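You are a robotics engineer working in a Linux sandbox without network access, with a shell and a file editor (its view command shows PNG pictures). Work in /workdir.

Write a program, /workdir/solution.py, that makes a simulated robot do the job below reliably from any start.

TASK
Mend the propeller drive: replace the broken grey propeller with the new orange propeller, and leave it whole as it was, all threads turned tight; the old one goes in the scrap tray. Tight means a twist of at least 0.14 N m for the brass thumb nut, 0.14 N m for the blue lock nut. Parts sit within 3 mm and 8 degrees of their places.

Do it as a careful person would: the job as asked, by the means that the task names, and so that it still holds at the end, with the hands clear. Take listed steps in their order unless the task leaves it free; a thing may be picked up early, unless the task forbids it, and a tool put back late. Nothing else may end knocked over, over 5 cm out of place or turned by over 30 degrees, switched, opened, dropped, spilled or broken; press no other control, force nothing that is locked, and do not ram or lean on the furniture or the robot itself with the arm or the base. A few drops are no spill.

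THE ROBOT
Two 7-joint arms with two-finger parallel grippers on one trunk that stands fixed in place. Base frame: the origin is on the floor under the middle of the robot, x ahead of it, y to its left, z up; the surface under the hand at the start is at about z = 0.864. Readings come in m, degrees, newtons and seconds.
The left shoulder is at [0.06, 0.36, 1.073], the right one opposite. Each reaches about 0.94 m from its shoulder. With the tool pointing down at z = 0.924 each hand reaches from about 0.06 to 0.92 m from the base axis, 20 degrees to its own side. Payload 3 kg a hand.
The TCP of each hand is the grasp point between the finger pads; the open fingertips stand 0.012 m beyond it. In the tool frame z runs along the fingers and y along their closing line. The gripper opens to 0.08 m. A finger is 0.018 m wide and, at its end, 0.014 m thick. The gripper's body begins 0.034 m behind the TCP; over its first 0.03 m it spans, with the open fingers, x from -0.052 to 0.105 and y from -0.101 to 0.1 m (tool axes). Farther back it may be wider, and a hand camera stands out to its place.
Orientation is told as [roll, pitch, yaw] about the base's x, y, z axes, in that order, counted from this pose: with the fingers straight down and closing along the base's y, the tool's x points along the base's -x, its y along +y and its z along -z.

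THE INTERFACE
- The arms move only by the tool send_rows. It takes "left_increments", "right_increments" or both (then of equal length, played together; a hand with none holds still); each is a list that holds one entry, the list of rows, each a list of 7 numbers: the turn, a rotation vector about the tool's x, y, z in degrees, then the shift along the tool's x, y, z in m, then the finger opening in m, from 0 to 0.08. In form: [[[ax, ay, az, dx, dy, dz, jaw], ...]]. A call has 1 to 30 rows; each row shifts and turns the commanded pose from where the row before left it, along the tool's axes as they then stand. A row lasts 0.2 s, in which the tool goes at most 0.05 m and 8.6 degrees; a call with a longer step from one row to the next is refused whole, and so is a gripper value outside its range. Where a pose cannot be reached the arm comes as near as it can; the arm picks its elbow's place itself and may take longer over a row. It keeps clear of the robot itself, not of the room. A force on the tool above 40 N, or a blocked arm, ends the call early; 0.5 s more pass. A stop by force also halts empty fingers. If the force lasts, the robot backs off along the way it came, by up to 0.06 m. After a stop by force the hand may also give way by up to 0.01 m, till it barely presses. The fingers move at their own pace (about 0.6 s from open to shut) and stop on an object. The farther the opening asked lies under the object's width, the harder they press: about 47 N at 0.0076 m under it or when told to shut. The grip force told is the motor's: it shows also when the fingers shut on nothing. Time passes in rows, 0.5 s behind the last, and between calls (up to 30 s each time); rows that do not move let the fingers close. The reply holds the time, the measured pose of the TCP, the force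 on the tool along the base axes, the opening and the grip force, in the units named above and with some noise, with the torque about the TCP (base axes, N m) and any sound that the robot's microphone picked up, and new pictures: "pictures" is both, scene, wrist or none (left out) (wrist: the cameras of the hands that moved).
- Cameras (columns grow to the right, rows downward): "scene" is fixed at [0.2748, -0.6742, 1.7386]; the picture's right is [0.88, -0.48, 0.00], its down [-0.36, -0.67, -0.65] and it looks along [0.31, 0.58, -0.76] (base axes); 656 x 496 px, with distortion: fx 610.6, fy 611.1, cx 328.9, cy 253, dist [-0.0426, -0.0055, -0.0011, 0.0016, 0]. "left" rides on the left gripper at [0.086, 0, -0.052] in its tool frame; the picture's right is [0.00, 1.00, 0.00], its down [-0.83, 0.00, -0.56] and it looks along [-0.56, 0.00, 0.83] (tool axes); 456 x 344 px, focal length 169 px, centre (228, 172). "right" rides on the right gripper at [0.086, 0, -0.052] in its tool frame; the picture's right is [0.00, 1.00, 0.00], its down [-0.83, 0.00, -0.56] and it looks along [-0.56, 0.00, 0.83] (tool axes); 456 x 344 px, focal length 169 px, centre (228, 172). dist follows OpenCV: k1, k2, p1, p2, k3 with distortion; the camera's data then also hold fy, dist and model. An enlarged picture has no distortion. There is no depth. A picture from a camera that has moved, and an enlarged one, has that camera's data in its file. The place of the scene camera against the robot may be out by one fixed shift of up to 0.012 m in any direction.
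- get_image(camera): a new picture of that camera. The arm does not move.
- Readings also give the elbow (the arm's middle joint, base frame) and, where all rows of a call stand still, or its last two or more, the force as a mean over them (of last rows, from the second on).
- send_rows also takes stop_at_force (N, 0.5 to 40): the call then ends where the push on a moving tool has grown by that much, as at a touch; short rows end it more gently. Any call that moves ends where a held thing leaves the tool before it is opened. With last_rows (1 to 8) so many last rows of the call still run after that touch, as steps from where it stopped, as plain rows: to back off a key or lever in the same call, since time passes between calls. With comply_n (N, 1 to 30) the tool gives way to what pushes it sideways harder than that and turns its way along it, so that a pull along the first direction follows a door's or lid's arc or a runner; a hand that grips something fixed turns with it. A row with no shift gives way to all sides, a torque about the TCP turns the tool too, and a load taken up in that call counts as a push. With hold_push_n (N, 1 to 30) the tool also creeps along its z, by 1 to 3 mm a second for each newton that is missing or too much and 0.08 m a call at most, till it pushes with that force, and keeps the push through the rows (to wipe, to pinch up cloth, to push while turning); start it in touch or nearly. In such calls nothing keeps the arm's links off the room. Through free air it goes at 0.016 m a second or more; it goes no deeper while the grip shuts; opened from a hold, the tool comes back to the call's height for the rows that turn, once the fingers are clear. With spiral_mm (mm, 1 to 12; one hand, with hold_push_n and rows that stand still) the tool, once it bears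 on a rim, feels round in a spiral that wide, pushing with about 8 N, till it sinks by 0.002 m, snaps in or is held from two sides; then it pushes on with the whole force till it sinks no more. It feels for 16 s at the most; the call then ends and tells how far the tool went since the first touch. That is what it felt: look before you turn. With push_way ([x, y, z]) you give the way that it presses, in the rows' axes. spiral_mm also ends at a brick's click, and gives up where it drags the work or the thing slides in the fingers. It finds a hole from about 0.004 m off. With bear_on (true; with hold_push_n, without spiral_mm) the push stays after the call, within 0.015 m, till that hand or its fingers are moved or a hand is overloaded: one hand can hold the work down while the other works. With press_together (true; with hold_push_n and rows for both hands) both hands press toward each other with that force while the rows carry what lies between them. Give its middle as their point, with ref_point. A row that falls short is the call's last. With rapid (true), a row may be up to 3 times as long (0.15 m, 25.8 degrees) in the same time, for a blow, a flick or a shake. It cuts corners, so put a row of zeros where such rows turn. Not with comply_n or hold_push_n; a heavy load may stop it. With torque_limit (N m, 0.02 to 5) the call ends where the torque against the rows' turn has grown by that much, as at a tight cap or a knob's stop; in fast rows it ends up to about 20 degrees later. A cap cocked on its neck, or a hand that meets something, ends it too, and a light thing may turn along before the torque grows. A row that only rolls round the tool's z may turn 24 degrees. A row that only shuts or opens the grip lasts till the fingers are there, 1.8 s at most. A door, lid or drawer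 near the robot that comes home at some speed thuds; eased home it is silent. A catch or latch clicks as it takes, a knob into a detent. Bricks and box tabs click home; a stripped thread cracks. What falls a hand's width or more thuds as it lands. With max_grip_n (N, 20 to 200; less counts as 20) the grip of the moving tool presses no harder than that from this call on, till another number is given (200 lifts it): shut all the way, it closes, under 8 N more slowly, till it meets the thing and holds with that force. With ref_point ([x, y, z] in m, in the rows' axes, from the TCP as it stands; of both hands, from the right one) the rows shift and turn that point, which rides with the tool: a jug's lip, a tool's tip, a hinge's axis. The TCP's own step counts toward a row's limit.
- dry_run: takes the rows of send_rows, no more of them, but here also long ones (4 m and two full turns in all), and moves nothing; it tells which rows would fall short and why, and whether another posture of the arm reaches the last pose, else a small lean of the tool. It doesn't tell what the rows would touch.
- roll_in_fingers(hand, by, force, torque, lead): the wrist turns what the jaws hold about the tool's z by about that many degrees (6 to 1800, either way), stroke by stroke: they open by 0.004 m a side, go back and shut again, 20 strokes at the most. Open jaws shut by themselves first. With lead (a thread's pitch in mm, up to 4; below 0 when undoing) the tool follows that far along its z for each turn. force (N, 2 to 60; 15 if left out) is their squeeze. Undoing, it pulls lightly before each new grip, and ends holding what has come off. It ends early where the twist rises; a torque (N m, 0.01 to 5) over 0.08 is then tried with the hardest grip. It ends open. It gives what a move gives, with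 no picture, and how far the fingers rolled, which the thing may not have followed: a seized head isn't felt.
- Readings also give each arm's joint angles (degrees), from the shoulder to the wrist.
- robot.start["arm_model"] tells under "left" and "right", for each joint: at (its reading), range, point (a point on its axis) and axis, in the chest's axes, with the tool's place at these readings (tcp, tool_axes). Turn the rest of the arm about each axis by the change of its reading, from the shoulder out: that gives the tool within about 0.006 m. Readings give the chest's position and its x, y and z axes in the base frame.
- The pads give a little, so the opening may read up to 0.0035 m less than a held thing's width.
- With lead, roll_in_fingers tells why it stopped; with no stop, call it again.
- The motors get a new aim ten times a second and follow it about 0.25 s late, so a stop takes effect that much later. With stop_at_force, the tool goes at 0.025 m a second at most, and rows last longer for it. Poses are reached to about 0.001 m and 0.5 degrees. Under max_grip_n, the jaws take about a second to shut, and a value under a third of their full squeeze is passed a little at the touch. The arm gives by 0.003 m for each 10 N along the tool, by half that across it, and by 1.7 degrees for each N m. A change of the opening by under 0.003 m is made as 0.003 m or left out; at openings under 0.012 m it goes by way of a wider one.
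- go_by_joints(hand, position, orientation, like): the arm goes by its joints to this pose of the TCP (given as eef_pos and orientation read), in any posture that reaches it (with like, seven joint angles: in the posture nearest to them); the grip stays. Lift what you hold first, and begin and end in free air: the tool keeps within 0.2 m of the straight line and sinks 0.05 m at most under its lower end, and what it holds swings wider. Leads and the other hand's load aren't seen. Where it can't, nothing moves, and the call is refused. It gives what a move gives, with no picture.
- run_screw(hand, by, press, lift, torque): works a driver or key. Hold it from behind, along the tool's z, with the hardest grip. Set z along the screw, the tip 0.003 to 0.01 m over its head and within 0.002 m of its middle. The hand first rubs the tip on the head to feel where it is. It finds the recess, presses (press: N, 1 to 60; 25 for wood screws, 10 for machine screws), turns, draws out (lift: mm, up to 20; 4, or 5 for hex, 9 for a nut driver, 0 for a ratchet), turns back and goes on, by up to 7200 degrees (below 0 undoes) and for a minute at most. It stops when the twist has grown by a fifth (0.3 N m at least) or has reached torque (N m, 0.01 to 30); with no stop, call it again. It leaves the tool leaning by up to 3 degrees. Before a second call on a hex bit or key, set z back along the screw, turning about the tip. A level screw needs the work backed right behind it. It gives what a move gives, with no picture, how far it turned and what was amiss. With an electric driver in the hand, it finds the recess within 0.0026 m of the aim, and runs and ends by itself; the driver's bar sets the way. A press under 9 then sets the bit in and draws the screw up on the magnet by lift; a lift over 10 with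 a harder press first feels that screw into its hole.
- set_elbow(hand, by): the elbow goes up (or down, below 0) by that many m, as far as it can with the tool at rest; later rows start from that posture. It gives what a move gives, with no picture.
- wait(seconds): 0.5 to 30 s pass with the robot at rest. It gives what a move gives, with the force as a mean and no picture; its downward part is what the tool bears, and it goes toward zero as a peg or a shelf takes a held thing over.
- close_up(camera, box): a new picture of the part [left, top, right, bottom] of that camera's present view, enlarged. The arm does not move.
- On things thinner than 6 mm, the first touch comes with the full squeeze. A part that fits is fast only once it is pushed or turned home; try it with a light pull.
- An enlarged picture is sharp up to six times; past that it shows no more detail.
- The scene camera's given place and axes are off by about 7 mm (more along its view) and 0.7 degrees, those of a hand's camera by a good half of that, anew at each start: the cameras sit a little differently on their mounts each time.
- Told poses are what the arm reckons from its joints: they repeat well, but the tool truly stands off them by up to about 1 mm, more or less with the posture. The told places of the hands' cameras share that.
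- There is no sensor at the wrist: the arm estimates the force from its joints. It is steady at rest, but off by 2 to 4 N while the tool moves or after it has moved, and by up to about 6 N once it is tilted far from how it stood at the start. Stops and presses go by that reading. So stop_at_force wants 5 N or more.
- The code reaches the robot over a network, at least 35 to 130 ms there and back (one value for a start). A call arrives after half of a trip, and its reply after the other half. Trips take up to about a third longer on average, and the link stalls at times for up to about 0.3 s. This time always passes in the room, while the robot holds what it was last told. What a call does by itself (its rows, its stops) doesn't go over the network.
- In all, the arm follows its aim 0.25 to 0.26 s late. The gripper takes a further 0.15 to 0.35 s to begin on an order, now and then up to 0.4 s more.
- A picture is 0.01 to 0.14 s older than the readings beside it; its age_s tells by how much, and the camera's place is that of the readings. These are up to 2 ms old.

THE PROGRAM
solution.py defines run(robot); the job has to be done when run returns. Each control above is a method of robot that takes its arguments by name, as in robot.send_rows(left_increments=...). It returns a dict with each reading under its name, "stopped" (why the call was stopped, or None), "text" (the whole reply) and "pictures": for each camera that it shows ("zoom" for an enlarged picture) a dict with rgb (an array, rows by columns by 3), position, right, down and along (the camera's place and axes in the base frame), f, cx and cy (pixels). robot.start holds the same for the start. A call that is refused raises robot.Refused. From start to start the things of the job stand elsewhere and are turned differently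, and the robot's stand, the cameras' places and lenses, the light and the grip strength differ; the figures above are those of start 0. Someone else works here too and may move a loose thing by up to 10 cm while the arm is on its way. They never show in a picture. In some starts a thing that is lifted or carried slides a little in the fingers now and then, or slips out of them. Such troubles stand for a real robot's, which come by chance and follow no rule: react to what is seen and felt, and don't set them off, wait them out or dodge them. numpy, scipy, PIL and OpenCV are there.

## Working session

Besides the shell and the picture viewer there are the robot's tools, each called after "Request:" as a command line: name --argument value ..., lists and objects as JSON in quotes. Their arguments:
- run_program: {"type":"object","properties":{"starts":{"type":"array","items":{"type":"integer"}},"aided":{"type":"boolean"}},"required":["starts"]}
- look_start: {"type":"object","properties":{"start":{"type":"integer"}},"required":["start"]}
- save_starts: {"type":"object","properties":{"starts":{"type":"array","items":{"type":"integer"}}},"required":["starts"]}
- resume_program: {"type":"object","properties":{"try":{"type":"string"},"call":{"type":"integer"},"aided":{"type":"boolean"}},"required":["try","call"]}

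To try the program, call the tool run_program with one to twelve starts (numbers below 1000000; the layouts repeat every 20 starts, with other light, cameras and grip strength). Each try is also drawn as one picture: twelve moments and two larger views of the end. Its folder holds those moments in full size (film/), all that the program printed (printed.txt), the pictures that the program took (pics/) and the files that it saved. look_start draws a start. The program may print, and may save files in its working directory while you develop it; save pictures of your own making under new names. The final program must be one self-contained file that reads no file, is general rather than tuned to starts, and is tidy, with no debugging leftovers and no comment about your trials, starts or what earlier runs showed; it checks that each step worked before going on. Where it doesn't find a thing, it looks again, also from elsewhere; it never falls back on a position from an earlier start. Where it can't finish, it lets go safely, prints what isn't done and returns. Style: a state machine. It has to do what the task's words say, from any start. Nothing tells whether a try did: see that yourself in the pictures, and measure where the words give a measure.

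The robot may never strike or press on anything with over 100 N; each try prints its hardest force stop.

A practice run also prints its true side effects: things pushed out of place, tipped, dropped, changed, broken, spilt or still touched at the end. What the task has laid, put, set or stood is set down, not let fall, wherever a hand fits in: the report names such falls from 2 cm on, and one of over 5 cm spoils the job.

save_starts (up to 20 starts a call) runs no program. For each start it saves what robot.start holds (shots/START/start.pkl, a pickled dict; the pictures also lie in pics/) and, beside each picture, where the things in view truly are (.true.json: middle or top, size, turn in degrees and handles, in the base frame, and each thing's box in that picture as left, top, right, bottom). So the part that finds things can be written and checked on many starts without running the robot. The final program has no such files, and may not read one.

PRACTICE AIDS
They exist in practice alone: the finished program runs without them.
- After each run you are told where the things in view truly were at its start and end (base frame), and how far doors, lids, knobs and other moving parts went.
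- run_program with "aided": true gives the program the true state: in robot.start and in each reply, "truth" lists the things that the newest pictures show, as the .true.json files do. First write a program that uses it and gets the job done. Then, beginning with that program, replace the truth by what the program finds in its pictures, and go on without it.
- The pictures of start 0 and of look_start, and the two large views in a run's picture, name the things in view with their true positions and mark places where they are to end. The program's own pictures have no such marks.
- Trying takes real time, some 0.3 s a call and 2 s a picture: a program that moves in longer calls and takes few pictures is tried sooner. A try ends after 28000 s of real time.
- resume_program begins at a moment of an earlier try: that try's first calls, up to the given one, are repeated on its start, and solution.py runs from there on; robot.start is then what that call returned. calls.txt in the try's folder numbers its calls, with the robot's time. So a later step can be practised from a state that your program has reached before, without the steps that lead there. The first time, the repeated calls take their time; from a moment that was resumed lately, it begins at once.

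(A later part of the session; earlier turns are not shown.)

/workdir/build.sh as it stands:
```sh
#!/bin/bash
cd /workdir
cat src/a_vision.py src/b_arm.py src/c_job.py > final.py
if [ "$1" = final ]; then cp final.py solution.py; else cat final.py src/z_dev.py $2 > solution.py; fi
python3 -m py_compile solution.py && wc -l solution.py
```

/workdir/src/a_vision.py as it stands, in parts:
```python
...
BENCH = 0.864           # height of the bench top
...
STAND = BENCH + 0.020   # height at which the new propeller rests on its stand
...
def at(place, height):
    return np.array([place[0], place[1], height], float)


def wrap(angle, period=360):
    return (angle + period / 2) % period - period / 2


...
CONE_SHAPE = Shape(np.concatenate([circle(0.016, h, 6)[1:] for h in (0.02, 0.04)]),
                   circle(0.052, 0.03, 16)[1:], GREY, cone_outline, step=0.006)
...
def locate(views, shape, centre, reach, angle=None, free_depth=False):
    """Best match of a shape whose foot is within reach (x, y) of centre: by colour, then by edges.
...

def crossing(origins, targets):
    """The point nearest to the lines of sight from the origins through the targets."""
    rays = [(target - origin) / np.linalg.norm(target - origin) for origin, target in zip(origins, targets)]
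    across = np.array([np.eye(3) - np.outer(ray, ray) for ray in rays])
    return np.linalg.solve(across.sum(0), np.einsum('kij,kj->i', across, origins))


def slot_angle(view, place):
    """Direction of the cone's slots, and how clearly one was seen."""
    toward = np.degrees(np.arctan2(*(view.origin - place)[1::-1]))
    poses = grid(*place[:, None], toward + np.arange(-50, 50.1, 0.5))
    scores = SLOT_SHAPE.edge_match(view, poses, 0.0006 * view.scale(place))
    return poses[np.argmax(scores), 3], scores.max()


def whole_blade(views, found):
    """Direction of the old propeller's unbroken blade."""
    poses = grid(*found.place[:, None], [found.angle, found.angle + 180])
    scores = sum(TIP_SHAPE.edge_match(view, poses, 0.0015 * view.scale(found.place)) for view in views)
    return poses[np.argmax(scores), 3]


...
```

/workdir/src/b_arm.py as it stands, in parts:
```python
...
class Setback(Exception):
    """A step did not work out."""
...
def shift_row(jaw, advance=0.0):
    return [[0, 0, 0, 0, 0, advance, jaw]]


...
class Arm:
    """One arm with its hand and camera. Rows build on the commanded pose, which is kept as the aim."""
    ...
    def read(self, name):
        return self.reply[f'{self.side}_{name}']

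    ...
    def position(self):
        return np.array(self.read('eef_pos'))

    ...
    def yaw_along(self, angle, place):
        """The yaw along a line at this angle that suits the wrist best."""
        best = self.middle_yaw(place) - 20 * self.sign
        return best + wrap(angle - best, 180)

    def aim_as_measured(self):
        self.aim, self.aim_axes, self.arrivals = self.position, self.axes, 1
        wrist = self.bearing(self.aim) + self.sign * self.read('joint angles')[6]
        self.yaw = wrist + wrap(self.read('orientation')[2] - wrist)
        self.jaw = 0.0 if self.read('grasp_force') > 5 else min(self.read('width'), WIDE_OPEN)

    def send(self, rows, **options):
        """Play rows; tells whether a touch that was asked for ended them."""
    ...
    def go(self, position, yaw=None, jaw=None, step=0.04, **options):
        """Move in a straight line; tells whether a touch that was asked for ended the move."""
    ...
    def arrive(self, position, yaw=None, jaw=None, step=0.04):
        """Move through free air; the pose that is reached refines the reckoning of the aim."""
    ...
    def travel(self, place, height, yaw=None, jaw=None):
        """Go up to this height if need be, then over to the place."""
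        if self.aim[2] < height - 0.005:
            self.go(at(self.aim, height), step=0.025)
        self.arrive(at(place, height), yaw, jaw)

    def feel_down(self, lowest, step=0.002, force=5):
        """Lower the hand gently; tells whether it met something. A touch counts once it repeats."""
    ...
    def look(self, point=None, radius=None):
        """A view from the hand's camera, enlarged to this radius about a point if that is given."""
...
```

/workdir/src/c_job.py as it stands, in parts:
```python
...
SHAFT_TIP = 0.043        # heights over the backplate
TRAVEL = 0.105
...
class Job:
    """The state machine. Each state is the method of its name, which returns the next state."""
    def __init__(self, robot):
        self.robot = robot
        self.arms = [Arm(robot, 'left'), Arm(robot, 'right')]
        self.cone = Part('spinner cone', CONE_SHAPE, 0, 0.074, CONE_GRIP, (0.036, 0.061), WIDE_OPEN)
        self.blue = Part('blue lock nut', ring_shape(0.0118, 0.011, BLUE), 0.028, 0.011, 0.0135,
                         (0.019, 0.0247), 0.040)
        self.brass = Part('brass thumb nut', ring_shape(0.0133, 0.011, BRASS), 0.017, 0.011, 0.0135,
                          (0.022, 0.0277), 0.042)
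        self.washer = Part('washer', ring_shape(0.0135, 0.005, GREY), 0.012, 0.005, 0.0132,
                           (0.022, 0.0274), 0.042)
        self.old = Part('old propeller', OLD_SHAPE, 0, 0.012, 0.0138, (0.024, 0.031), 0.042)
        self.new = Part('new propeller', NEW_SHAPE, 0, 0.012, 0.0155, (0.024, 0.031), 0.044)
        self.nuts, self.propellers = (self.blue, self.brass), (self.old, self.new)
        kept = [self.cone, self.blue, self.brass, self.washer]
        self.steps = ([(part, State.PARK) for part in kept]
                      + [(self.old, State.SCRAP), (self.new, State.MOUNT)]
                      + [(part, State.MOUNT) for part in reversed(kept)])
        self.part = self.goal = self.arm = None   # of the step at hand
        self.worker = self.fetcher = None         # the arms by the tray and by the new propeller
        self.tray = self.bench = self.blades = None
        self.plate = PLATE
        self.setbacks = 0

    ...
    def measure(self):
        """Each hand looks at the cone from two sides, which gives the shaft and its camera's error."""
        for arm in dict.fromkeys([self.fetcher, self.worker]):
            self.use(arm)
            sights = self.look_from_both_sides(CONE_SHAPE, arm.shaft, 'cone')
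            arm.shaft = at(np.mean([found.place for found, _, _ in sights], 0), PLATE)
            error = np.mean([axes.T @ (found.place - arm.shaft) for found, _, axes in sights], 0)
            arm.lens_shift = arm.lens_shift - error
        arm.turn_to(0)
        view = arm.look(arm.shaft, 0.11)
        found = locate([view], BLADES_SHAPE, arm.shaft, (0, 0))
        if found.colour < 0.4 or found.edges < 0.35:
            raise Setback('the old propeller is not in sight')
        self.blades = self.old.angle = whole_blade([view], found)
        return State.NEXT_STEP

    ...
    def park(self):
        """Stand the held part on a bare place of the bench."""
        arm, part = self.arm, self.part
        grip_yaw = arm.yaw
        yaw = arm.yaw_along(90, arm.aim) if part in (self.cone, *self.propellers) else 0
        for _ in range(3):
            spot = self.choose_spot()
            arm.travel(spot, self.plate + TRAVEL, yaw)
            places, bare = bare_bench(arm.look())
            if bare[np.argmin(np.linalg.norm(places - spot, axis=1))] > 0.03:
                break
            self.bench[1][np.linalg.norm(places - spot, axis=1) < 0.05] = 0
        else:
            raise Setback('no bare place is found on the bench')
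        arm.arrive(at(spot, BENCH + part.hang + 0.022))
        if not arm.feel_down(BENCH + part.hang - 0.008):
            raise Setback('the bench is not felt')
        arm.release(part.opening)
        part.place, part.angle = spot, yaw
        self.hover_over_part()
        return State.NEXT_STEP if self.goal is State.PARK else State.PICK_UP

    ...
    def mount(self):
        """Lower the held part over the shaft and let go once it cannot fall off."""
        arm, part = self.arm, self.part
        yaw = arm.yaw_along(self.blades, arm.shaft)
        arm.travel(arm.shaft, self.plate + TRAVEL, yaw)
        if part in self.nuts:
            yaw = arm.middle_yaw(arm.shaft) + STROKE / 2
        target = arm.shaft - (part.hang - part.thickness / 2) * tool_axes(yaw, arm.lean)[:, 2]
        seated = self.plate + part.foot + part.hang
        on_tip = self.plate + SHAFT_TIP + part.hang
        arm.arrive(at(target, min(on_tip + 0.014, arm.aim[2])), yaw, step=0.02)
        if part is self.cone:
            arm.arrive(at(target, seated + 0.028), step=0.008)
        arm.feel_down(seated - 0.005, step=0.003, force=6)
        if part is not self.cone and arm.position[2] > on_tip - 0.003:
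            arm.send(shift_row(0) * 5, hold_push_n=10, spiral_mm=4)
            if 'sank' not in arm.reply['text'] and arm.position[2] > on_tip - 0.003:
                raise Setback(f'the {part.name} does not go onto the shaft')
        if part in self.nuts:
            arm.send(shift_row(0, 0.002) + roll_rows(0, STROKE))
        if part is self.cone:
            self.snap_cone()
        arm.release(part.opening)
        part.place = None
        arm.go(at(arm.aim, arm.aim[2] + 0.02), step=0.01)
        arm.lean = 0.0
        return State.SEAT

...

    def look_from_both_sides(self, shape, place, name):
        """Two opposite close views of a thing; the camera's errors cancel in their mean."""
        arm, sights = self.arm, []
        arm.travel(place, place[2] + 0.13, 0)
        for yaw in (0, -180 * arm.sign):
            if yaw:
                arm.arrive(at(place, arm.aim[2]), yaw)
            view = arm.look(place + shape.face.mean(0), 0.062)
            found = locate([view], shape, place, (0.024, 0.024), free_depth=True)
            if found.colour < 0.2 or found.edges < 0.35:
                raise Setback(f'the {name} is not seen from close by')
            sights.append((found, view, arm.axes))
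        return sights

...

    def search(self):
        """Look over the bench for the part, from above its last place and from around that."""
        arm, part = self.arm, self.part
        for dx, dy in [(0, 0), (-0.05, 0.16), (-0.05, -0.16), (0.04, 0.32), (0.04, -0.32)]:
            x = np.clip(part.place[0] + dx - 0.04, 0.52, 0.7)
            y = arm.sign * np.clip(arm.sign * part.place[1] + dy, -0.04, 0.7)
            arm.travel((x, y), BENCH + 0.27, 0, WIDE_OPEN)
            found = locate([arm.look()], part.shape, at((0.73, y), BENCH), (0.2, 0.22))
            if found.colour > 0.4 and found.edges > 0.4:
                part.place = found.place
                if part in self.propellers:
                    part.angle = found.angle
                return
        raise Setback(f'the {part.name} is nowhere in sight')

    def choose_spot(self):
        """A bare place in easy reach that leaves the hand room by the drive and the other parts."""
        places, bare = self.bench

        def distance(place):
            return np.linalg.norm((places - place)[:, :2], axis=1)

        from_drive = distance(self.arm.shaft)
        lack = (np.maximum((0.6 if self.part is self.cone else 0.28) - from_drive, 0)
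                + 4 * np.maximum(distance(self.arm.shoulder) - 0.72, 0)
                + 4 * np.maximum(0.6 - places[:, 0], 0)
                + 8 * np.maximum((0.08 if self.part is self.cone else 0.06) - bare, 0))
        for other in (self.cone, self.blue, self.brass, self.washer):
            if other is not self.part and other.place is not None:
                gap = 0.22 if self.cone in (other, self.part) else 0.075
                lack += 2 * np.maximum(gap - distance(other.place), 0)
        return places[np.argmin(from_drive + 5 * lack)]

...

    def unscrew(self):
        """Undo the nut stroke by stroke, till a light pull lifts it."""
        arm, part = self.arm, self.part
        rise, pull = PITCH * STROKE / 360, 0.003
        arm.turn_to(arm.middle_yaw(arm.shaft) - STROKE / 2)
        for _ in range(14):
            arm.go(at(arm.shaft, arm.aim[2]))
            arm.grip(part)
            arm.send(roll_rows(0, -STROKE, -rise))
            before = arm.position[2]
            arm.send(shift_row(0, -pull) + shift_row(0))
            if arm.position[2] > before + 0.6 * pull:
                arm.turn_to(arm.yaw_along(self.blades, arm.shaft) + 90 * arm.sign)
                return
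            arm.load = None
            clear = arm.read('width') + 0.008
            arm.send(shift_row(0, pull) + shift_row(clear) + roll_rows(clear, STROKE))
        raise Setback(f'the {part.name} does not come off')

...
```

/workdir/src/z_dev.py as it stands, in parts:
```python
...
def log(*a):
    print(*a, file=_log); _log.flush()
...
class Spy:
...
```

```bash
cd /workdir && python3 - <<'EOF'
def sub(path, old, new):
    s=open(path).read()
    assert s.count(old)==1, (s.count(old), old)
    open(path,'w').write(s.replace(old,new))
def between(path, a, b, new):
    s=open(path).read()
    i=s.index(a); j=s.index(b,i)
    open(path,'w').write(s[:i]+new+s[j:])
A,B,C,Z='src/a_vision.py','src/b_arm.py','src/c_job.py','src/z_dev.py'
sub(C,"NEW_SHAPE, 0, 0.012, 0.0155,","NEW_SHAPE, 0, 0.012, 0.0145,")
sub(C,"""            sights = self.look_from_both_sides(CONE_SHAPE, arm.shaft, 'cone')
""","""            sights = self.look_from_both_sides(CONE_SHAPE, arm.shaft)
            if not sights:
                raise Setback('the cone is not seen from close by')
""")
sub(C,"""        grip_yaw = arm.yaw
""","")
between(C,"    def look_from_both_sides(","    def search(",'''    def look_from_both_sides(self, shape, place):
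        """Two opposite close views of a thing, in which the camera's errors cancel; none if it is gone."""
        arm, sights = self.arm, []
        arm.travel(place, place[2] + 0.13, 0)
        for yaw in (0, -180 * arm.sign):
            if yaw:
                arm.arrive(at(place, arm.aim[2]), yaw)
            view = arm.look(place + shape.face.mean(0), 0.062)
            found = locate([view], shape, place, (0.024, 0.024), free_depth=True)
            if found.colour < 0.2 or found.edges < 0.35:
                return []
            sights.append((found, view, arm.axes))
        return sights

    def hover_over_part(self):
        """Bring the hand right over the loose part and see exactly where that lies now."""
        arm, part = self.arm, self.part
        for _ in range(6):
            if np.linalg.norm((arm.aim - part.place)[:2]) > 0.05:
                yaw = 0 if part in self.propellers else arm.yaw_along(part.angle, part.place)
                arm.travel(part.place, self.plate + TRAVEL, yaw, part.opening)
            expected = part.place
            steady = self.see_propeller() if part in self.propellers else self.see_round_part()
            if steady and np.linalg.norm((part.place - expected)[:2]) < 0.012:
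                return
        raise Setback(f'the {part.name} is not found from close by')

    def see_propeller(self):
        """Update the loose propeller's place from two views; tells whether these agree."""
        arm, part = self.arm, self.part
        sights = self.look_from_both_sides(part.shape, part.place)
        if not sights:
            self.search()
            return False
        (first, _, _), (second, _, _) = sights
        middle = part.shape.face.mean(0)
        place, gap = crossing([view.origin for _, view, _ in sights], [first.place + middle, second.place + middle])
        turn = wrap(second.angle - first.angle, 180)
        part.place = at(place, np.clip(place[2] - middle[2], BENCH, STAND + 0.003))
        part.angle = first.angle + turn / 2
        if part is self.old:
            part.angle = whole_blade([arm.look()], first._replace(place=part.place))
        return gap < 0.003 and abs(turn) < 3 and abs(place[2] - middle[2] - part.place[2]) < 0.004

    def see_round_part(self):
        """Update the place of the cone or of a ring; tells whether it was seen well."""
        arm, part = self.arm, self.part
        arm.arrive(at(part.place, part.place[2] + 0.105), arm.yaw_along(part.angle, part.place), step=0.025)
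        view = arm.look(part.place + part.shape.face.mean(0), 0.07 if part is self.cone else 0.05)
        found = locate([view], part.shape, part.place, (0.03, 0.03), free_depth=part is self.cone)
        if found.colour < 0.4 or found.edges < 0.4:
            self.search()
            return False
        part.place = at(found.place, part.place[2])
        if part is not self.cone:
            return True
        angle, clearness = slot_angle(view, found.place)
        turn = wrap(angle - part.angle, 180) if clearness > 0.4 else 60
        part.angle += turn
        return abs(turn) < 4

''')
between(A,"def crossing(","def slot_angle(",'''def crossing(origins, targets):
    """Where two lines of sight come nearest to each other, and by how much they miss."""
    rays = np.subtract(targets, origins)
    lengths = np.linalg.lstsq((rays * [[1], [-1]]).T, origins[1] - origins[0], rcond=None)[0]
    ends = origins + lengths[:, None] * rays
    return ends.mean(0), np.linalg.norm(ends[0] - ends[1])


''')
sub(C,"""        if part is not self.cone and arm.position[2] > on_tip - 0.003:
            arm.send(shift_row(0) * 5, hold_push_n=10, spiral_mm=4)
            if 'sank' not in arm.reply['text'] and arm.position[2] > on_tip - 0.003:
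                raise Setback(f'the {part.name} does not go onto the shaft')
""","""        if part is not self.cone and not self.is_on_shaft():
            arm.send(shift_row(0) * 5, hold_push_n=8, spiral_mm=4)
            arm.feel_down(seated - 0.005, step=0.003, force=6)
            if not self.is_on_shaft():
                raise Setback(f'the {part.name} does not go onto the shaft')
""")
sub(C,"""    def unscrew(self):
""","""    def is_on_shaft(self):
        \"\"\"Whether the held part is far down the shaft, or at least stopped by it when nudged aside.\"\"\"
        arm, nudge = self.arm, 0.002
        if arm.position[2] < self.plate + SHAFT_TIP + self.part.hang - 0.008:
            return True
        reached = []
        for shift in (nudge, -2 * nudge, nudge):
            arm.send([[0, 0, 0, 0, shift, 0, 0]] + shift_row(0))
            reached.append(arm.position)
        return np.linalg.norm(reached[0] - reached[1]) < 1.2 * nudge

    def unscrew(self):
""")
sub(C,"+ 4 * np.maximum(0.6 - places[:, 0], 0)","+ 4 * np.maximum(0.66 - places[:, 0], 0)")
EOF
cat > x1.py <<'EOF'

def run(robot):
    spy = Spy(robot); spy.n = 279
    init = Arm.__init__
    def bare(self, r, side):
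        self.robot, self.side, self.reply = r, side, r.start; self.sign = 1 if side == 'left' else -1
        self.shoulder = np.array([0.06, 0.36 * self.sign, 1.073]); self.load = None; self.lean = 0.0; self.aim_as_measured()
    Arm.__init__ = bare; job = Job(spy)
    arm = job.arm = job.arms[1]; part = job.part = job.new; arm.load = part; arm.lean = 3.5; job.plate = 0.976
    arm.shaft = np.array([0.6755, 0.0204, 0.976]); arm.yaw = 89.7
    for dx, dy in [(0, 0.001), (0.002, 0.0), (-0.002, -0.003), (0, -0.0015), (0.003, 0.003)]:
        log('OFFSET', dx, dy)
        arm.arrive(at(arm.shaft + (dx, dy, 0), 1.047), 89.7, step=0.01)
        arm.feel_down(0.986, step=0.003, force=6)
        ok = job.is_on_shaft(); log('on', ok)
        if not ok:
            arm.send(shift_row(0) * 5, hold_push_n=8, spiral_mm=4); log(arm.reply['text'][-600:])
            arm.feel_down(0.986, step=0.003, force=6)
            log('on', job.is_on_shaft())
        job.plate -= 0.05; log('nudge', job.is_on_shaft()); job.plate += 0.05
        arm.go(at(arm.aim, 1.047), step=0.005)
EOF
./build.sh dev x1.py
```

```text
1163 solution.py
```

Request:
resume_program --try "016_start3" --call 279 --aided true

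```text
start 3: the program ran to its end; ended at 557 s after 67 calls; force stops 0; side effects: new propeller is still touched; picture: runs/017_start3/film.png
truly, at the start (base frame, m): new orange propeller middle [0.63, -0.28, 0.89], turned -90.0 degrees; spinner cone middle [0.675, 0.02, 1.013], turned -90.0 degrees; broken grey propeller middle [0.675, 0.038, 0.982], turned -90.0 degrees; scrap tray top [0.645, 0.36, 0.868], turned -90.0 degrees; propeller leaflet middle [0.799, -0.313, 0.997], turned -85.0 degrees; scrap tray middle [0.645, 0.36, 0.875], turned -90.0 degrees
truly, at the end (base frame, m): new orange propeller middle [0.677, 0.024, 1.039], turned -90.0 degrees; spinner cone middle [0.612, 0.617, 0.901], turned -90.0 degrees; broken grey propeller middle [0.647, 0.363, 0.874], turned -91.0 degrees; scrap tray top [0.645, 0.36, 0.868], turned -90.0 degrees; upper right workbench drawer middle [0.732, -0.119, 0.72], slid to 0.0 (shut 0.0, open 0.3); propeller leaflet middle [0.799, -0.313, 0.997], turned -85.0 degrees; scrap tray middle [0.645, 0.36, 0.875], turned -90.0 degrees; lower right workbench drawer middle [0.732, -0.119, 0.626], slid to 0.0 (shut 0.0, open 0.3); balsa sheet middle [0.966, 0.32, 0.872], turned -88.0 degrees
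truly, parts that move: upper right workbench drawer slides from 0 (shut) to 300 (open) mm: 0 at the start, 0 to 0 on the way, 0 at the end; lower right workbench drawer slides from 0 (shut) to 300 (open) mm: 0 at the start, 0 to 0 on the way, 0 at the end; vice jaw slides from 0 (shut) to 80 (open) mm: 0 at the start, 0 to 0 on the way, 0 at the end; upper left workbench drawer slides from 0 (shut) to 300 (open) mm: 0 at the start, 0 to 0 on the way, 0 at the end; lower left workbench drawer slides from 0 (shut) to 300 (open) mm: 0 at the start, 0 to 0 on the way, 0 at the end; vice handle turns from 0 (shut) to 7200 (open) degrees: 0 at the start, 0 to 0 on the way, 0 at the end
```

```bash
cd /workdir && cut -c1-520 runs/017_start3/log.txt | sed -e 's/send //'
```

```text
OFFSET 0 0.001
  #280 t437 r n4 p[0.6753, 0.0221, 1.0468] o[-3.6, -0.1, 89.7] F[-1.2, -2.3, 1.9] w0.0289 g40 J-58  
        TRUE new [0.675, 0.023, 1.039] -90.0 1
        TRUE cone [0.612, 0.617, 0.901] -90.0 0
        TRUE old [0.647, 0.363, 0.874] -91.0 0
        TRUE leaf [0.799, -0.313, 0.997] -85.0 0
        TRUE tray [0.645, 0.36, 0.875] -90.0 0
  #281 t439 r n21 p[0.6751, 0.022, 1.0319] o[-3.6, -0.1, 89.7] F[-0.7, -0.3, 0.8] w0.0287 g40 J-58 {'stop_at_force': 6} ['stopped in row 8 (right hand): TOUCH']
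        TRUE new [0.675, 0.023, 1.024] -90.0 0
  #282 t440 r n16 p[0.6751, 0.022, 1.0319] o[-3.6, -0.1, 89.7] F[-0.2, -0.1, 0.5] w0.0287 g40 J-58 {'stop_at_force': 6} ['stopped in row 3 (right hand): TOUCH']
  #283 t442 r n2 p[0.6731, 0.0217, 1.0319] o[-3.6, -0.1, 89.7] F[0.6, -0.2, 0.6] w0.0287 g40 J-58  
        TRUE new [0.673, 0.023, 1.024] -90.0 0
  #284 t442 r n2 p[0.6766, 0.022, 1.0319] o[-3.6, -0.1, 89.7] F[-0.6, -0.9, 0.7] w0.0287 g40 J-58  
        TRUE new [0.677, 0.023, 1.024] -90.0 0
  #285 t444 r n2 p[0.6751, 0.0221, 1.032] o[-3.6, -0.1, 89.7] F[-0.1, -1.1, 0.8] w0.0287 g40 J-58  
        TRUE new [0.675, 0.023, 1.024] -90.0 0
on False
  #286 t450 r n5 p[0.6756, 0.0188, 0.9901] o[-2.2, -0.3, 89.7] F[-1.7, 0.9, 2.0] w0.0286 g40 J-59 {'hold_push_n': 8, 'spiral_mm': 4} ['the right tool went since the first touch: [0.0003, -0.0033, -0.0417]', 'stopped in row 5 (right hand): it sank and bears again, or is held from two sides; the commanded pose is now the measured one']
        TRUE new [0.675, 0.02, 0.982] -90.0 1
.7, 0.9, 2.0]
right_mean force: [-1.31, -0.98, 4.75]
right_wrist_torque: [-0.04, -0.12, 0.05]
right_width: 0.0286
right_grasp_force: 39.9
right_joint angles: [35.4, 34.4, -4.6, 81.6, 1.9, 62.1, -58.9]
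right_elbow: [0.265, -0.223, 1.287]
right joints allow a turn about the tool's z of: [190.0, -160.0]
the right tool went since the first touch: [0.0003, -0.0033, -0.0417]
chest position: [-0.0001, 0.0, 1.0729]
chest axes: [[1.0, 0.0, 0.0], [0.0, 1.0, 0.0], [0.0, 0.0, 1.0]]
stopped in row 5 (right hand): it sank and bears again, or is held from two sides; the commanded pose is now the measured one
  #287 t452 r n2 p[0.6753, 0.0189, 0.9909] o[-3.5, 0.0, 89.7] F[-0.8, -0.6, 6.2] w0.0287 g40 J-58 {'stop_at_force': 6} 
        TRUE new [0.675, 0.02, 0.983] -90.0 1
on True
  #288 t452 r n2 p[0.6753, 0.0189, 0.991] o[-3.7, -0.1, 89.7] F[2.9, 0.4, 7.3] w0.0286 g40 J-58  
  #289 t454 r n2 p[0.6756, 0.0191, 0.9907] o[-3.1, 0.1, 89.9] F[-9.0, -2.6, 7.8] w0.0287 g40 J-59  
        TRUE new [0.675, 0.02, 0.983] -90.0 0
  #290 t454 r n2 p[0.6755, 0.019, 0.9909] o[-3.5, 0.0, 89.8] F[-1.1, -1.1, 6.8] w0.0286 g40 J-58  
        TRUE new [0.675, 0.02, 0.983] -90.0 1
nudge True
  #291 t458 r n13 p[0.6755, 0.0187, 1.0473] o[-3.7, 0.1, 89.7] F[-1.4, -2.3, -2.8] w0.0286 g40 J-58  
        TRUE new [0.676, 0.02, 1.039] -90.0 1
OFFSET 0.002 0.0
  #292 t458 r n1 p[0.6773, 0.0201, 1.0477] o[-3.7, 0.1, 89.7] F[-1.6, -1.7, -3.1] w0.0286 g40 J-58  
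        TRUE new [0.677, 0.021, 1.04] -90.0 1
  #293 t461 r n21 p[0.6775, 0.0204, 1.0319] o[-3.6, 0.1, 89.7] F[-1.7, -1.3, -0.9] w0.0286 g40 J-58 {'stop_at_force': 6} ['stopped in row 8 (right hand): TOUCH']
        TRUE new [0.678, 0.021, 1.024] -90.0 1
  #294 t462 r n16 p[0.6774, 0.0204, 1.0319] o[-3.6, 0.1, 89.7] F[-1.7, -1.3, -1.4] w0.0286 g40 J-58 {'stop_at_force': 6} ['stopped in row 3 (right hand): TOUCH']
  #295 t463 r n2 p[0.676, 0.0206, 1.032] o[-3.7, 0.1, 89.7] F[-1.7, -1.6, -1.4] w0.0286 g40 J-58  
        TRUE new [0.676, 0.021, 1.024] -90.0 1
  #296 t464 r n2 p[0.6794, 0.0206, 1.032] o[-3.7, 0.1, 89.7] F[-2.8, -1.9, -1.2] w0.0286 g40 J-58  
        TRUE new [0.68, 0.022, 1.024] -90.0 1
  #297 t465 r n2 p[0.6771, 0.0206, 1.0318] o[-3.7, 0.1, 89.7] F[-2.1, -1.6, -1.9] w0.0286 g40 J-58  
        TRUE new [0.677, 0.021, 1.024] -90.0 1
on False
  #298 t472 r n5 p[0.6755, 0.0189, 0.99] o[-2.3, 0.0, 89.7] F[-1.2, -1.4, 1.4] w0.0286 g39 J-58 {'hold_push_n': 8, 'spiral_mm': 4} ['the right tool went since the first touch: [-0.0018, -0.0015, -0.0416]', 'stopped in row 5 (right hand): it sank and bears again, or is held from two sides; the commanded pose is now the measured one']
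        TRUE new [0.675, 0.02, 0.982] -90.0 1
2, -1.4, 1.4]
right_mean force: [-1.64, -1.96, 4.29]
right_wrist_torque: [0.21, 0.04, 0.23]
right_width: 0.0286
right_grasp_force: 39.3
right_joint angles: [34.4, 34.4, -3.3, 81.5, 0.7, 62.2, -58.3]
right_elbow: [0.266, -0.2251, 1.287]
right joints allow a turn about the tool's z of: [190.0, -160.0]
the right tool went since the first touch: [-0.0018, -0.0015, -0.0416]
chest position: [-0.0001, 0.0, 1.0729]
chest axes: [[1.0, 0.0, 0.0], [0.0, 1.0, 0.0], [0.0, 0.0, 1.0]]
stopped in row 5 (right hand): it sank and bears again, or is held from two sides; the commanded pose is now the measured one
  #299 t473 r n2 p[0.6753, 0.0188, 0.9904] o[-3.1, 0.0, 89.7] F[-1.2, -1.8, 2.3] w0.0286 g40 J-58 {'stop_at_force': 6} ['stopped in row 2 (right hand): TOUCH']
        TRUE new [0.675, 0.02, 0.983] -90.0 0
  #300 t475 r n2 p[0.6754, 0.0187, 0.9904] o[-3.2, -0.1, 89.7] F[-0.4, -1.5, 1.5] w0.0286 g40 J-58 {'stop_at_force': 6} ['stopped in row 2 (right hand): TOUCH']
on True
  #301 t476 r n2 p[0.6747, 0.0188, 0.9906] o[-3.2, -0.1, 89.7] F[2.0, -1.6, 1.6] w0.0286 g40 J-58  
  #302 t477 r n2 p[0.6757, 0.0192, 0.9906] o[-2.9, 0.0, 89.8] F[-4.6, -2.5, 2.5] w0.0286 g40 J-58  
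        TRUE new [0.676, 0.02, 0.983] -90.0 0
  #303 t478 r n2 p[0.6756, 0.0191, 0.9907] o[-3.1, -0.1, 89.7] F[-0.7, -2.7, 1.4] w0.0286 g40 J-58  
        TRUE new [0.675, 0.02, 0.983] -90.0 0
nudge True
  #304 t481 r n12 p[0.676, 0.0188, 1.0472] o[-3.2, -0.1, 89.7] F[-1.7, -1.7, -2.9] w0.0286 g40 J-58  
        TRUE new [0.676, 0.02, 1.04] -90.0 0
OFFSET -0.002 -0.003
  #305 t482 r n1 p[0.6745, 0.0175, 1.047] o[-3.2, 0.0, 89.7] F[-0.2, -1.1, -1.5] w0.0286 g40 J-58  
        TRUE new [0.675, 0.018, 1.039] -90.0 0
  #306 t484 r n21 p[0.674, 0.0174, 1.032] o[-3.2, -0.1, 89.7] F[-0.5, 0.5, 0.9] w0.0286 g41 J-58 {'stop_at_force': 6} ['stopped in row 8 (right hand): TOUCH']
        TRUE new [0.674, 0.018, 1.024] -90.0 1
  #307 t485 r n16 p[0.6741, 0.0175, 1.032] o[-3.2, -0.1, 89.7] F[0.2, 0.2, 0.8] w0.0286 g40 J-58 {'stop_at_force': 6} ['stopped in row 3 (right hand): TOUCH']
  #308 t486 r n2 p[0.6719, 0.0172, 1.0317] o[-3.2, -0.1, 89.7] F[0.4, 0.1, -1.2] w0.0286 g40 J-58  
        TRUE new [0.672, 0.018, 1.024] -90.0 1
  #309 t487 r n2 p[0.6756, 0.0173, 1.0319] o[-3.2, -0.1, 89.7] F[-2.2, 0.3, -1.6] w0.0286 g40 J-58  
        TRUE new [0.676, 0.018, 1.024] -90.0 1
  #310 t488 r n2 p[0.6741, 0.0178, 1.0318] o[-3.2, -0.1, 89.7] F[-1.7, -0.1, -1.8] w0.0286 g39 J-58  
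        TRUE new [0.674, 0.018, 1.024] -90.0 1
on False
  #311 t493 r n5 p[0.6754, 0.0186, 0.9901] o[-2.1, -0.2, 89.8] F[-0.9, -0.7, 2.3] w0.0286 g40 J-58 {'hold_push_n': 8, 'spiral_mm': 4} ['the right tool went since the first touch: [0.0015, 0.0011, -0.0416]', 'stopped in row 5 (right hand): it sank and bears again, or is held from two sides; the commanded pose is now the measured one']
        TRUE new [0.675, 0.02, 0.982] -90.0 0
.9, -0.7, 2.3]
right_mean force: [-1.99, -0.64, 3.38]
right_wrist_torque: [0.06, 0.0, 0.21]
right_width: 0.0286
right_grasp_force: 39.6
right_joint angles: [33.3, 34.4, -1.9, 81.5, 0.1, 62.3, -58.2]
right_elbow: [0.2678, -0.2268, 1.2871]
right joints allow a turn about the tool's z of: [190.0, -160.0]
the right tool went since the first touch: [0.0015, 0.0011, -0.0416]
chest position: [-0.0001, 0.0, 1.0729]
chest axes: [[1.0, 0.0, 0.0], [0.0, 1.0, 0.0], [0.0, 0.0, 1.0]]
stopped in row 5 (right hand): it sank and bears again, or is held from two sides; the commanded pose is now the measured one
  #312 t494 r n2 p[0.6752, 0.0186, 0.9906] o[-3.0, -0.2, 89.8] F[-0.3, -0.9, 2.7] w0.0286 g40 J-58 {'stop_at_force': 6} ['stopped in row 2 (right hand): TOUCH']
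        TRUE new [0.675, 0.019, 0.983] -90.0 0
  #313 t496 r n2 p[0.6752, 0.0186, 0.9906] o[-3.0, -0.2, 89.8] F[0.1, -1.1, 2.2] w0.0286 g40 J-58 {'stop_at_force': 6} ['stopped in row 2 (right hand): TOUCH']
on True
  #314 t496 r n2 p[0.6746, 0.0185, 0.9907] o[-3.1, -0.2, 89.7] F[2.4, -0.8, 1.8] w0.0286 g40 J-58  
        TRUE new [0.675, 0.019, 0.983] -90.0 1
  #315 t498 r n2 p[0.6755, 0.0192, 0.9903] o[-2.7, -0.1, 89.9] F[-4.8, -1.5, 2.6] w0.0286 g40 J-58  
        TRUE new [0.676, 0.02, 0.983] -90.0 0
  #316 t498 r n2 p[0.6754, 0.019, 0.9904] o[-2.9, -0.2, 89.8] F[-3.1, 0.2, 1.7] w0.0286 g40 J-58  
        TRUE new [0.675, 0.02, 0.983] -90.0 0
nudge True
  #317 t502 r n12 p[0.6769, 0.0188, 1.0469] o[-2.9, -0.2, 89.8] F[-0.5, -0.9, -0.9] w0.0286 g40 J-58  
        TRUE new [0.677, 0.02, 1.039] -90.0 0
OFFSET 0 -0.0015
  #318 t502 r n1 p[0.6769, 0.0189, 1.0468] o[-2.9, -0.1, 89.8] F[-0.4, -0.9, -0.8] w0.0286 g40 J-58  
  #319 t504 r n21 p[0.6769, 0.019, 1.0318] o[-2.9, -0.1, 89.8] F[1.2, -2.4, 1.2] w0.0286 g40 J-58 {'stop_at_force': 6} ['stopped in row 8 (right hand): TOUCH']
        TRUE new [0.677, 0.02, 1.024] -90.0 0
  #320 t506 r n16 p[0.6769, 0.019, 1.0318] o[-2.9, -0.1, 89.8] F[0.2, -2.5, 0.9] w0.0286 g40 J-58 {'stop_at_force': 6} ['stopped in row 3 (right hand): TOUCH']
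  #321 t507 r n2 p[0.6747, 0.0188, 1.0319] o[-2.9, -0.2, 89.8] F[0.7, -2.6, 0.6] w0.0286 g40 J-58  
        TRUE new [0.675, 0.02, 1.024] -90.0 0
  #322 t508 r n2 p[0.6783, 0.0189, 1.0319] o[-2.9, -0.1, 89.8] F[-0.8, -3.3, 0.2] w0.0286 g40 J-58  
        TRUE new [0.678, 0.02, 1.024] -90.0 0
  #323 t509 r n2 p[0.6767, 0.0188, 1.0318] o[-2.9, -0.2, 89.8] F[0.1, -3.0, 0.5] w0.0286 g40 J-58  
        TRUE new [0.677, 0.02, 1.024] -90.0 0
on False
  #324 t514 r n5 p[0.6756, 0.0187, 0.9901] o[-1.7, -0.2, 89.9] F[-3.1, -2.3, -1.0] w0.0286 g40 J-58 {'hold_push_n': 8, 'spiral_mm': 4} ['the right tool went since the first touch: [-0.0012, -0.0003, -0.0419]', 'stopped in row 5 (right hand): it sank and bears again, or is held from two sides; the commanded pose is now the measured one']
        TRUE new [0.675, 0.02, 0.982] -90.0 0
2.3, -1.0]
right_mean force: [-1.59, -1.76, 3.75]
right_wrist_torque: [0.23, -0.18, 0.14]
right_width: 0.0286
right_grasp_force: 39.9
right_joint angles: [32.2, 34.6, -0.6, 81.1, -0.4, 62.8, -58.0]
right_elbow: [0.2701, -0.2289, 1.286]
right joints allow a turn about the tool's z of: [190.0, -160.0]
the right tool went since the first touch: [-0.0012, -0.0003, -0.0419]
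chest position: [-0.0001, 0.0, 1.0729]
chest axes: [[1.0, 0.0, 0.0], [0.0, 1.0, 0.0], [0.0, 0.0, 1.0]]
stopped in row 5 (right hand): it sank and bears again, or is held from two sides; the commanded pose is now the measured one
  #325 t516 r n2 p[0.6752, 0.0185, 0.9906] o[-2.9, 0.1, 89.8] F[-1.8, -1.5, -0.8] w0.0286 g41 J-57 {'stop_at_force': 6} ['stopped in row 2 (right hand): TOUCH']
        TRUE new [0.675, 0.019, 0.983] -90.0 1
  #326 t517 r n2 p[0.6751, 0.0186, 0.9905] o[-2.7, -0.1, 89.9] F[-1.6, -1.6, -1.6] w0.0286 g40 J-58 {'stop_at_force': 6} ['stopped in row 2 (right hand): TOUCH']
        TRUE new [0.675, 0.02, 0.983] -90.0 1
on True
  #327 t518 r n2 p[0.6747, 0.0187, 0.9904] o[-2.8, -0.1, 89.8] F[1.1, -1.0, -2.4] w0.0286 g40 J-57  
        TRUE new [0.675, 0.019, 0.983] -90.0 1
  #328 t519 r n2 p[0.6757, 0.0189, 0.9905] o[-2.5, 0.0, 90.0] F[-7.7, -3.1, -1.0] w0.0286 g40 J-58  
        TRUE new [0.676, 0.02, 0.983] -90.0 0
  #329 t520 r n2 p[0.6755, 0.0188, 0.9906] o[-2.7, -0.1, 89.9] F[-3.1, -2.0, -1.4] w0.0286 g40 J-58  
        TRUE new [0.675, 0.02, 0.983] -90.0 1
nudge True
  #330 t523 r n12 p[0.6767, 0.019, 1.0466] o[-2.7, -0.1, 89.9] F[-1.8, -2.1, -1.3] w0.0286 g40 J-58  
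        TRUE new [0.677, 0.02, 1.039] -90.0 1
OFFSET 0.003 0.003
  #331 t524 r n1 p[0.6791, 0.023, 1.0467] o[-2.8, -0.1, 89.9] F[-2.1, -2.4, -1.2] w0.0286 g40 J-57  
        TRUE new [0.679, 0.024, 1.039] -90.0 1
  #332 t526 r n21 p[0.6792, 0.023, 1.0316] o[-2.7, -0.1, 89.9] F[-1.4, -1.0, 2.5] w0.0286 g40 J-57 {'stop_at_force': 6} ['stopped in row 7 (right hand): TOUCH']
        TRUE new [0.679, 0.024, 1.024] -90.0 1
  #333 t527 r n16 p[0.6792, 0.023, 1.0316] o[-2.7, -0.1, 89.9] F[-1.0, -1.1, 2.1] w0.0286 g40 J-57 {'stop_at_force': 6} ['stopped in row 3 (right hand): TOUCH']
  #334 t528 r n2 p[0.6769, 0.0238, 1.032] o[-2.8, -0.1, 89.9] F[-0.6, -0.3, 1.8] w0.0286 g40 J-57  
        TRUE new [0.677, 0.025, 1.024] -90.0 1
  #335 t529 r n2 p[0.6816, 0.0232, 1.0319] o[-2.8, -0.1, 89.9] F[-1.4, -1.0, 1.5] w0.0286 g40 J-57  
        TRUE new [0.682, 0.024, 1.024] -90.0 1
  #336 t530 r n2 p[0.6794, 0.023, 1.032] o[-2.8, -0.1, 89.9] F[-0.9, -1.2, 0.9] w0.0286 g40 J-57  
        TRUE new [0.679, 0.024, 1.024] -90.0 1
on False
  #337 t547 r n5 p[0.6791, 0.0224, 1.0318] o[-2.8, -0.1, 89.6] F[-1.1, -3.3, 9.2] w0.0286 g40 J-57 {'hold_push_n': 8, 'spiral_mm': 4} ['the right tool went since the first touch: [-0.0005, -0.0008, 0.0]']
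        TRUE new [0.679, 0.023, 1.024] -90.0 1
 1.3968]
right_eef_pos: [0.6791, 0.0224, 1.0318]
right_orientation: [-2.8, -0.1, 89.6]
right_contact_force: [-1.1, -3.3, 9.2]
right_mean force: [-1.67, -1.68, 6.4]
right_wrist_torque: [0.05, -0.1, 0.06]
right_width: 0.0286
right_grasp_force: 39.7
right_joint angles: [31.4, 33.3, 0.8, 77.1, -2.0, 67.2, -56.7]
right_elbow: [0.266, -0.2331, 1.2919]
right joints allow a turn about the tool's z of: [190.0, -160.0]
the right tool went since the first touch: [-0.0005, -0.0008, 0.0]
chest position: [-0.0002, -0.0001, 1.0729]
chest axes: [[1.0, -0.0001, 0.0], [0.0001, 1.0, 0.0001], [0.0, -0.0001, 1.0]]
  #338 t548 r n16 p[0.6784, 0.0232, 1.0319] o[-3.0, -0.2, 89.6] F[-1.1, -1.7, 2.2] w0.0286 g39 J-57 {'stop_at_force': 6} ['stopped in row 3 (right hand): TOUCH']
        TRUE new [0.678, 0.024, 1.024] -90.0 1
  #339 t550 r n16 p[0.6771, 0.0232, 1.0317] o[-2.9, -0.2, 89.6] F[-1.4, -1.1, 1.6] w0.0286 g40 J-56 {'stop_at_force': 6} ['stopped in row 3 (right hand): TOUCH']
        TRUE new [0.677, 0.024, 1.024] -90.0 1
  #340 t550 r n2 p[0.6744, 0.0233, 1.0317] o[-2.9, -0.2, 89.6] F[-0.8, -2.0, 1.1] w0.0286 g40 J-56  
        TRUE new [0.675, 0.024, 1.024] -90.0 1
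  #341 t552 r n2 p[0.6796, 0.0234, 1.0319] o[-3.0, -0.2, 89.5] F[-3.1, -1.6, 0.4] w0.0286 g40 J-57  
        TRUE new [0.68, 0.024, 1.024] -90.0 1
  #342 t553 r n2 p[0.6768, 0.0239, 1.032] o[-3.0, -0.2, 89.6] F[-2.3, -2.0, 0.5] w0.0286 g40 J-56  
        TRUE new [0.677, 0.025, 1.024] -90.0 1
on False
  #343 t554 r n2 p[0.6754, 0.0236, 1.0317] o[-3.0, -0.2, 89.6] F[-2.0, -1.7, 0.4] w0.0286 g40 J-56  
        TRUE new [0.675, 0.025, 1.024] -90.0 1
  #344 t555 r n2 p[0.6788, 0.0239, 1.0319] o[-3.0, -0.2, 89.6] F[-2.1, -1.3, -0.5] w0.0286 g40 J-56  
        TRUE new [0.679, 0.025, 1.024] -90.0 1
  #345 t556 r n2 p[0.677, 0.0237, 1.0318] o[-3.0, -0.2, 89.6] F[-0.7, -1.4, -0.8] w0.0286 g40 J-56  
        TRUE new [0.677, 0.024, 1.024] -90.0 1
nudge False
  #346 t557 r n4 p[0.677, 0.0234, 1.0467] o[-2.9, -0.2, 89.6] F[-0.5, -1.2, -2.0] w0.0286 g40 J-56  
        TRUE new [0.677, 0.024, 1.039] -90.0 1
```

```bash
cd /workdir && sed -i 's/spiral_mm=4/spiral_mm=5/' src/c_job.py && ./build.sh
```

```text
1142 solution.py
```

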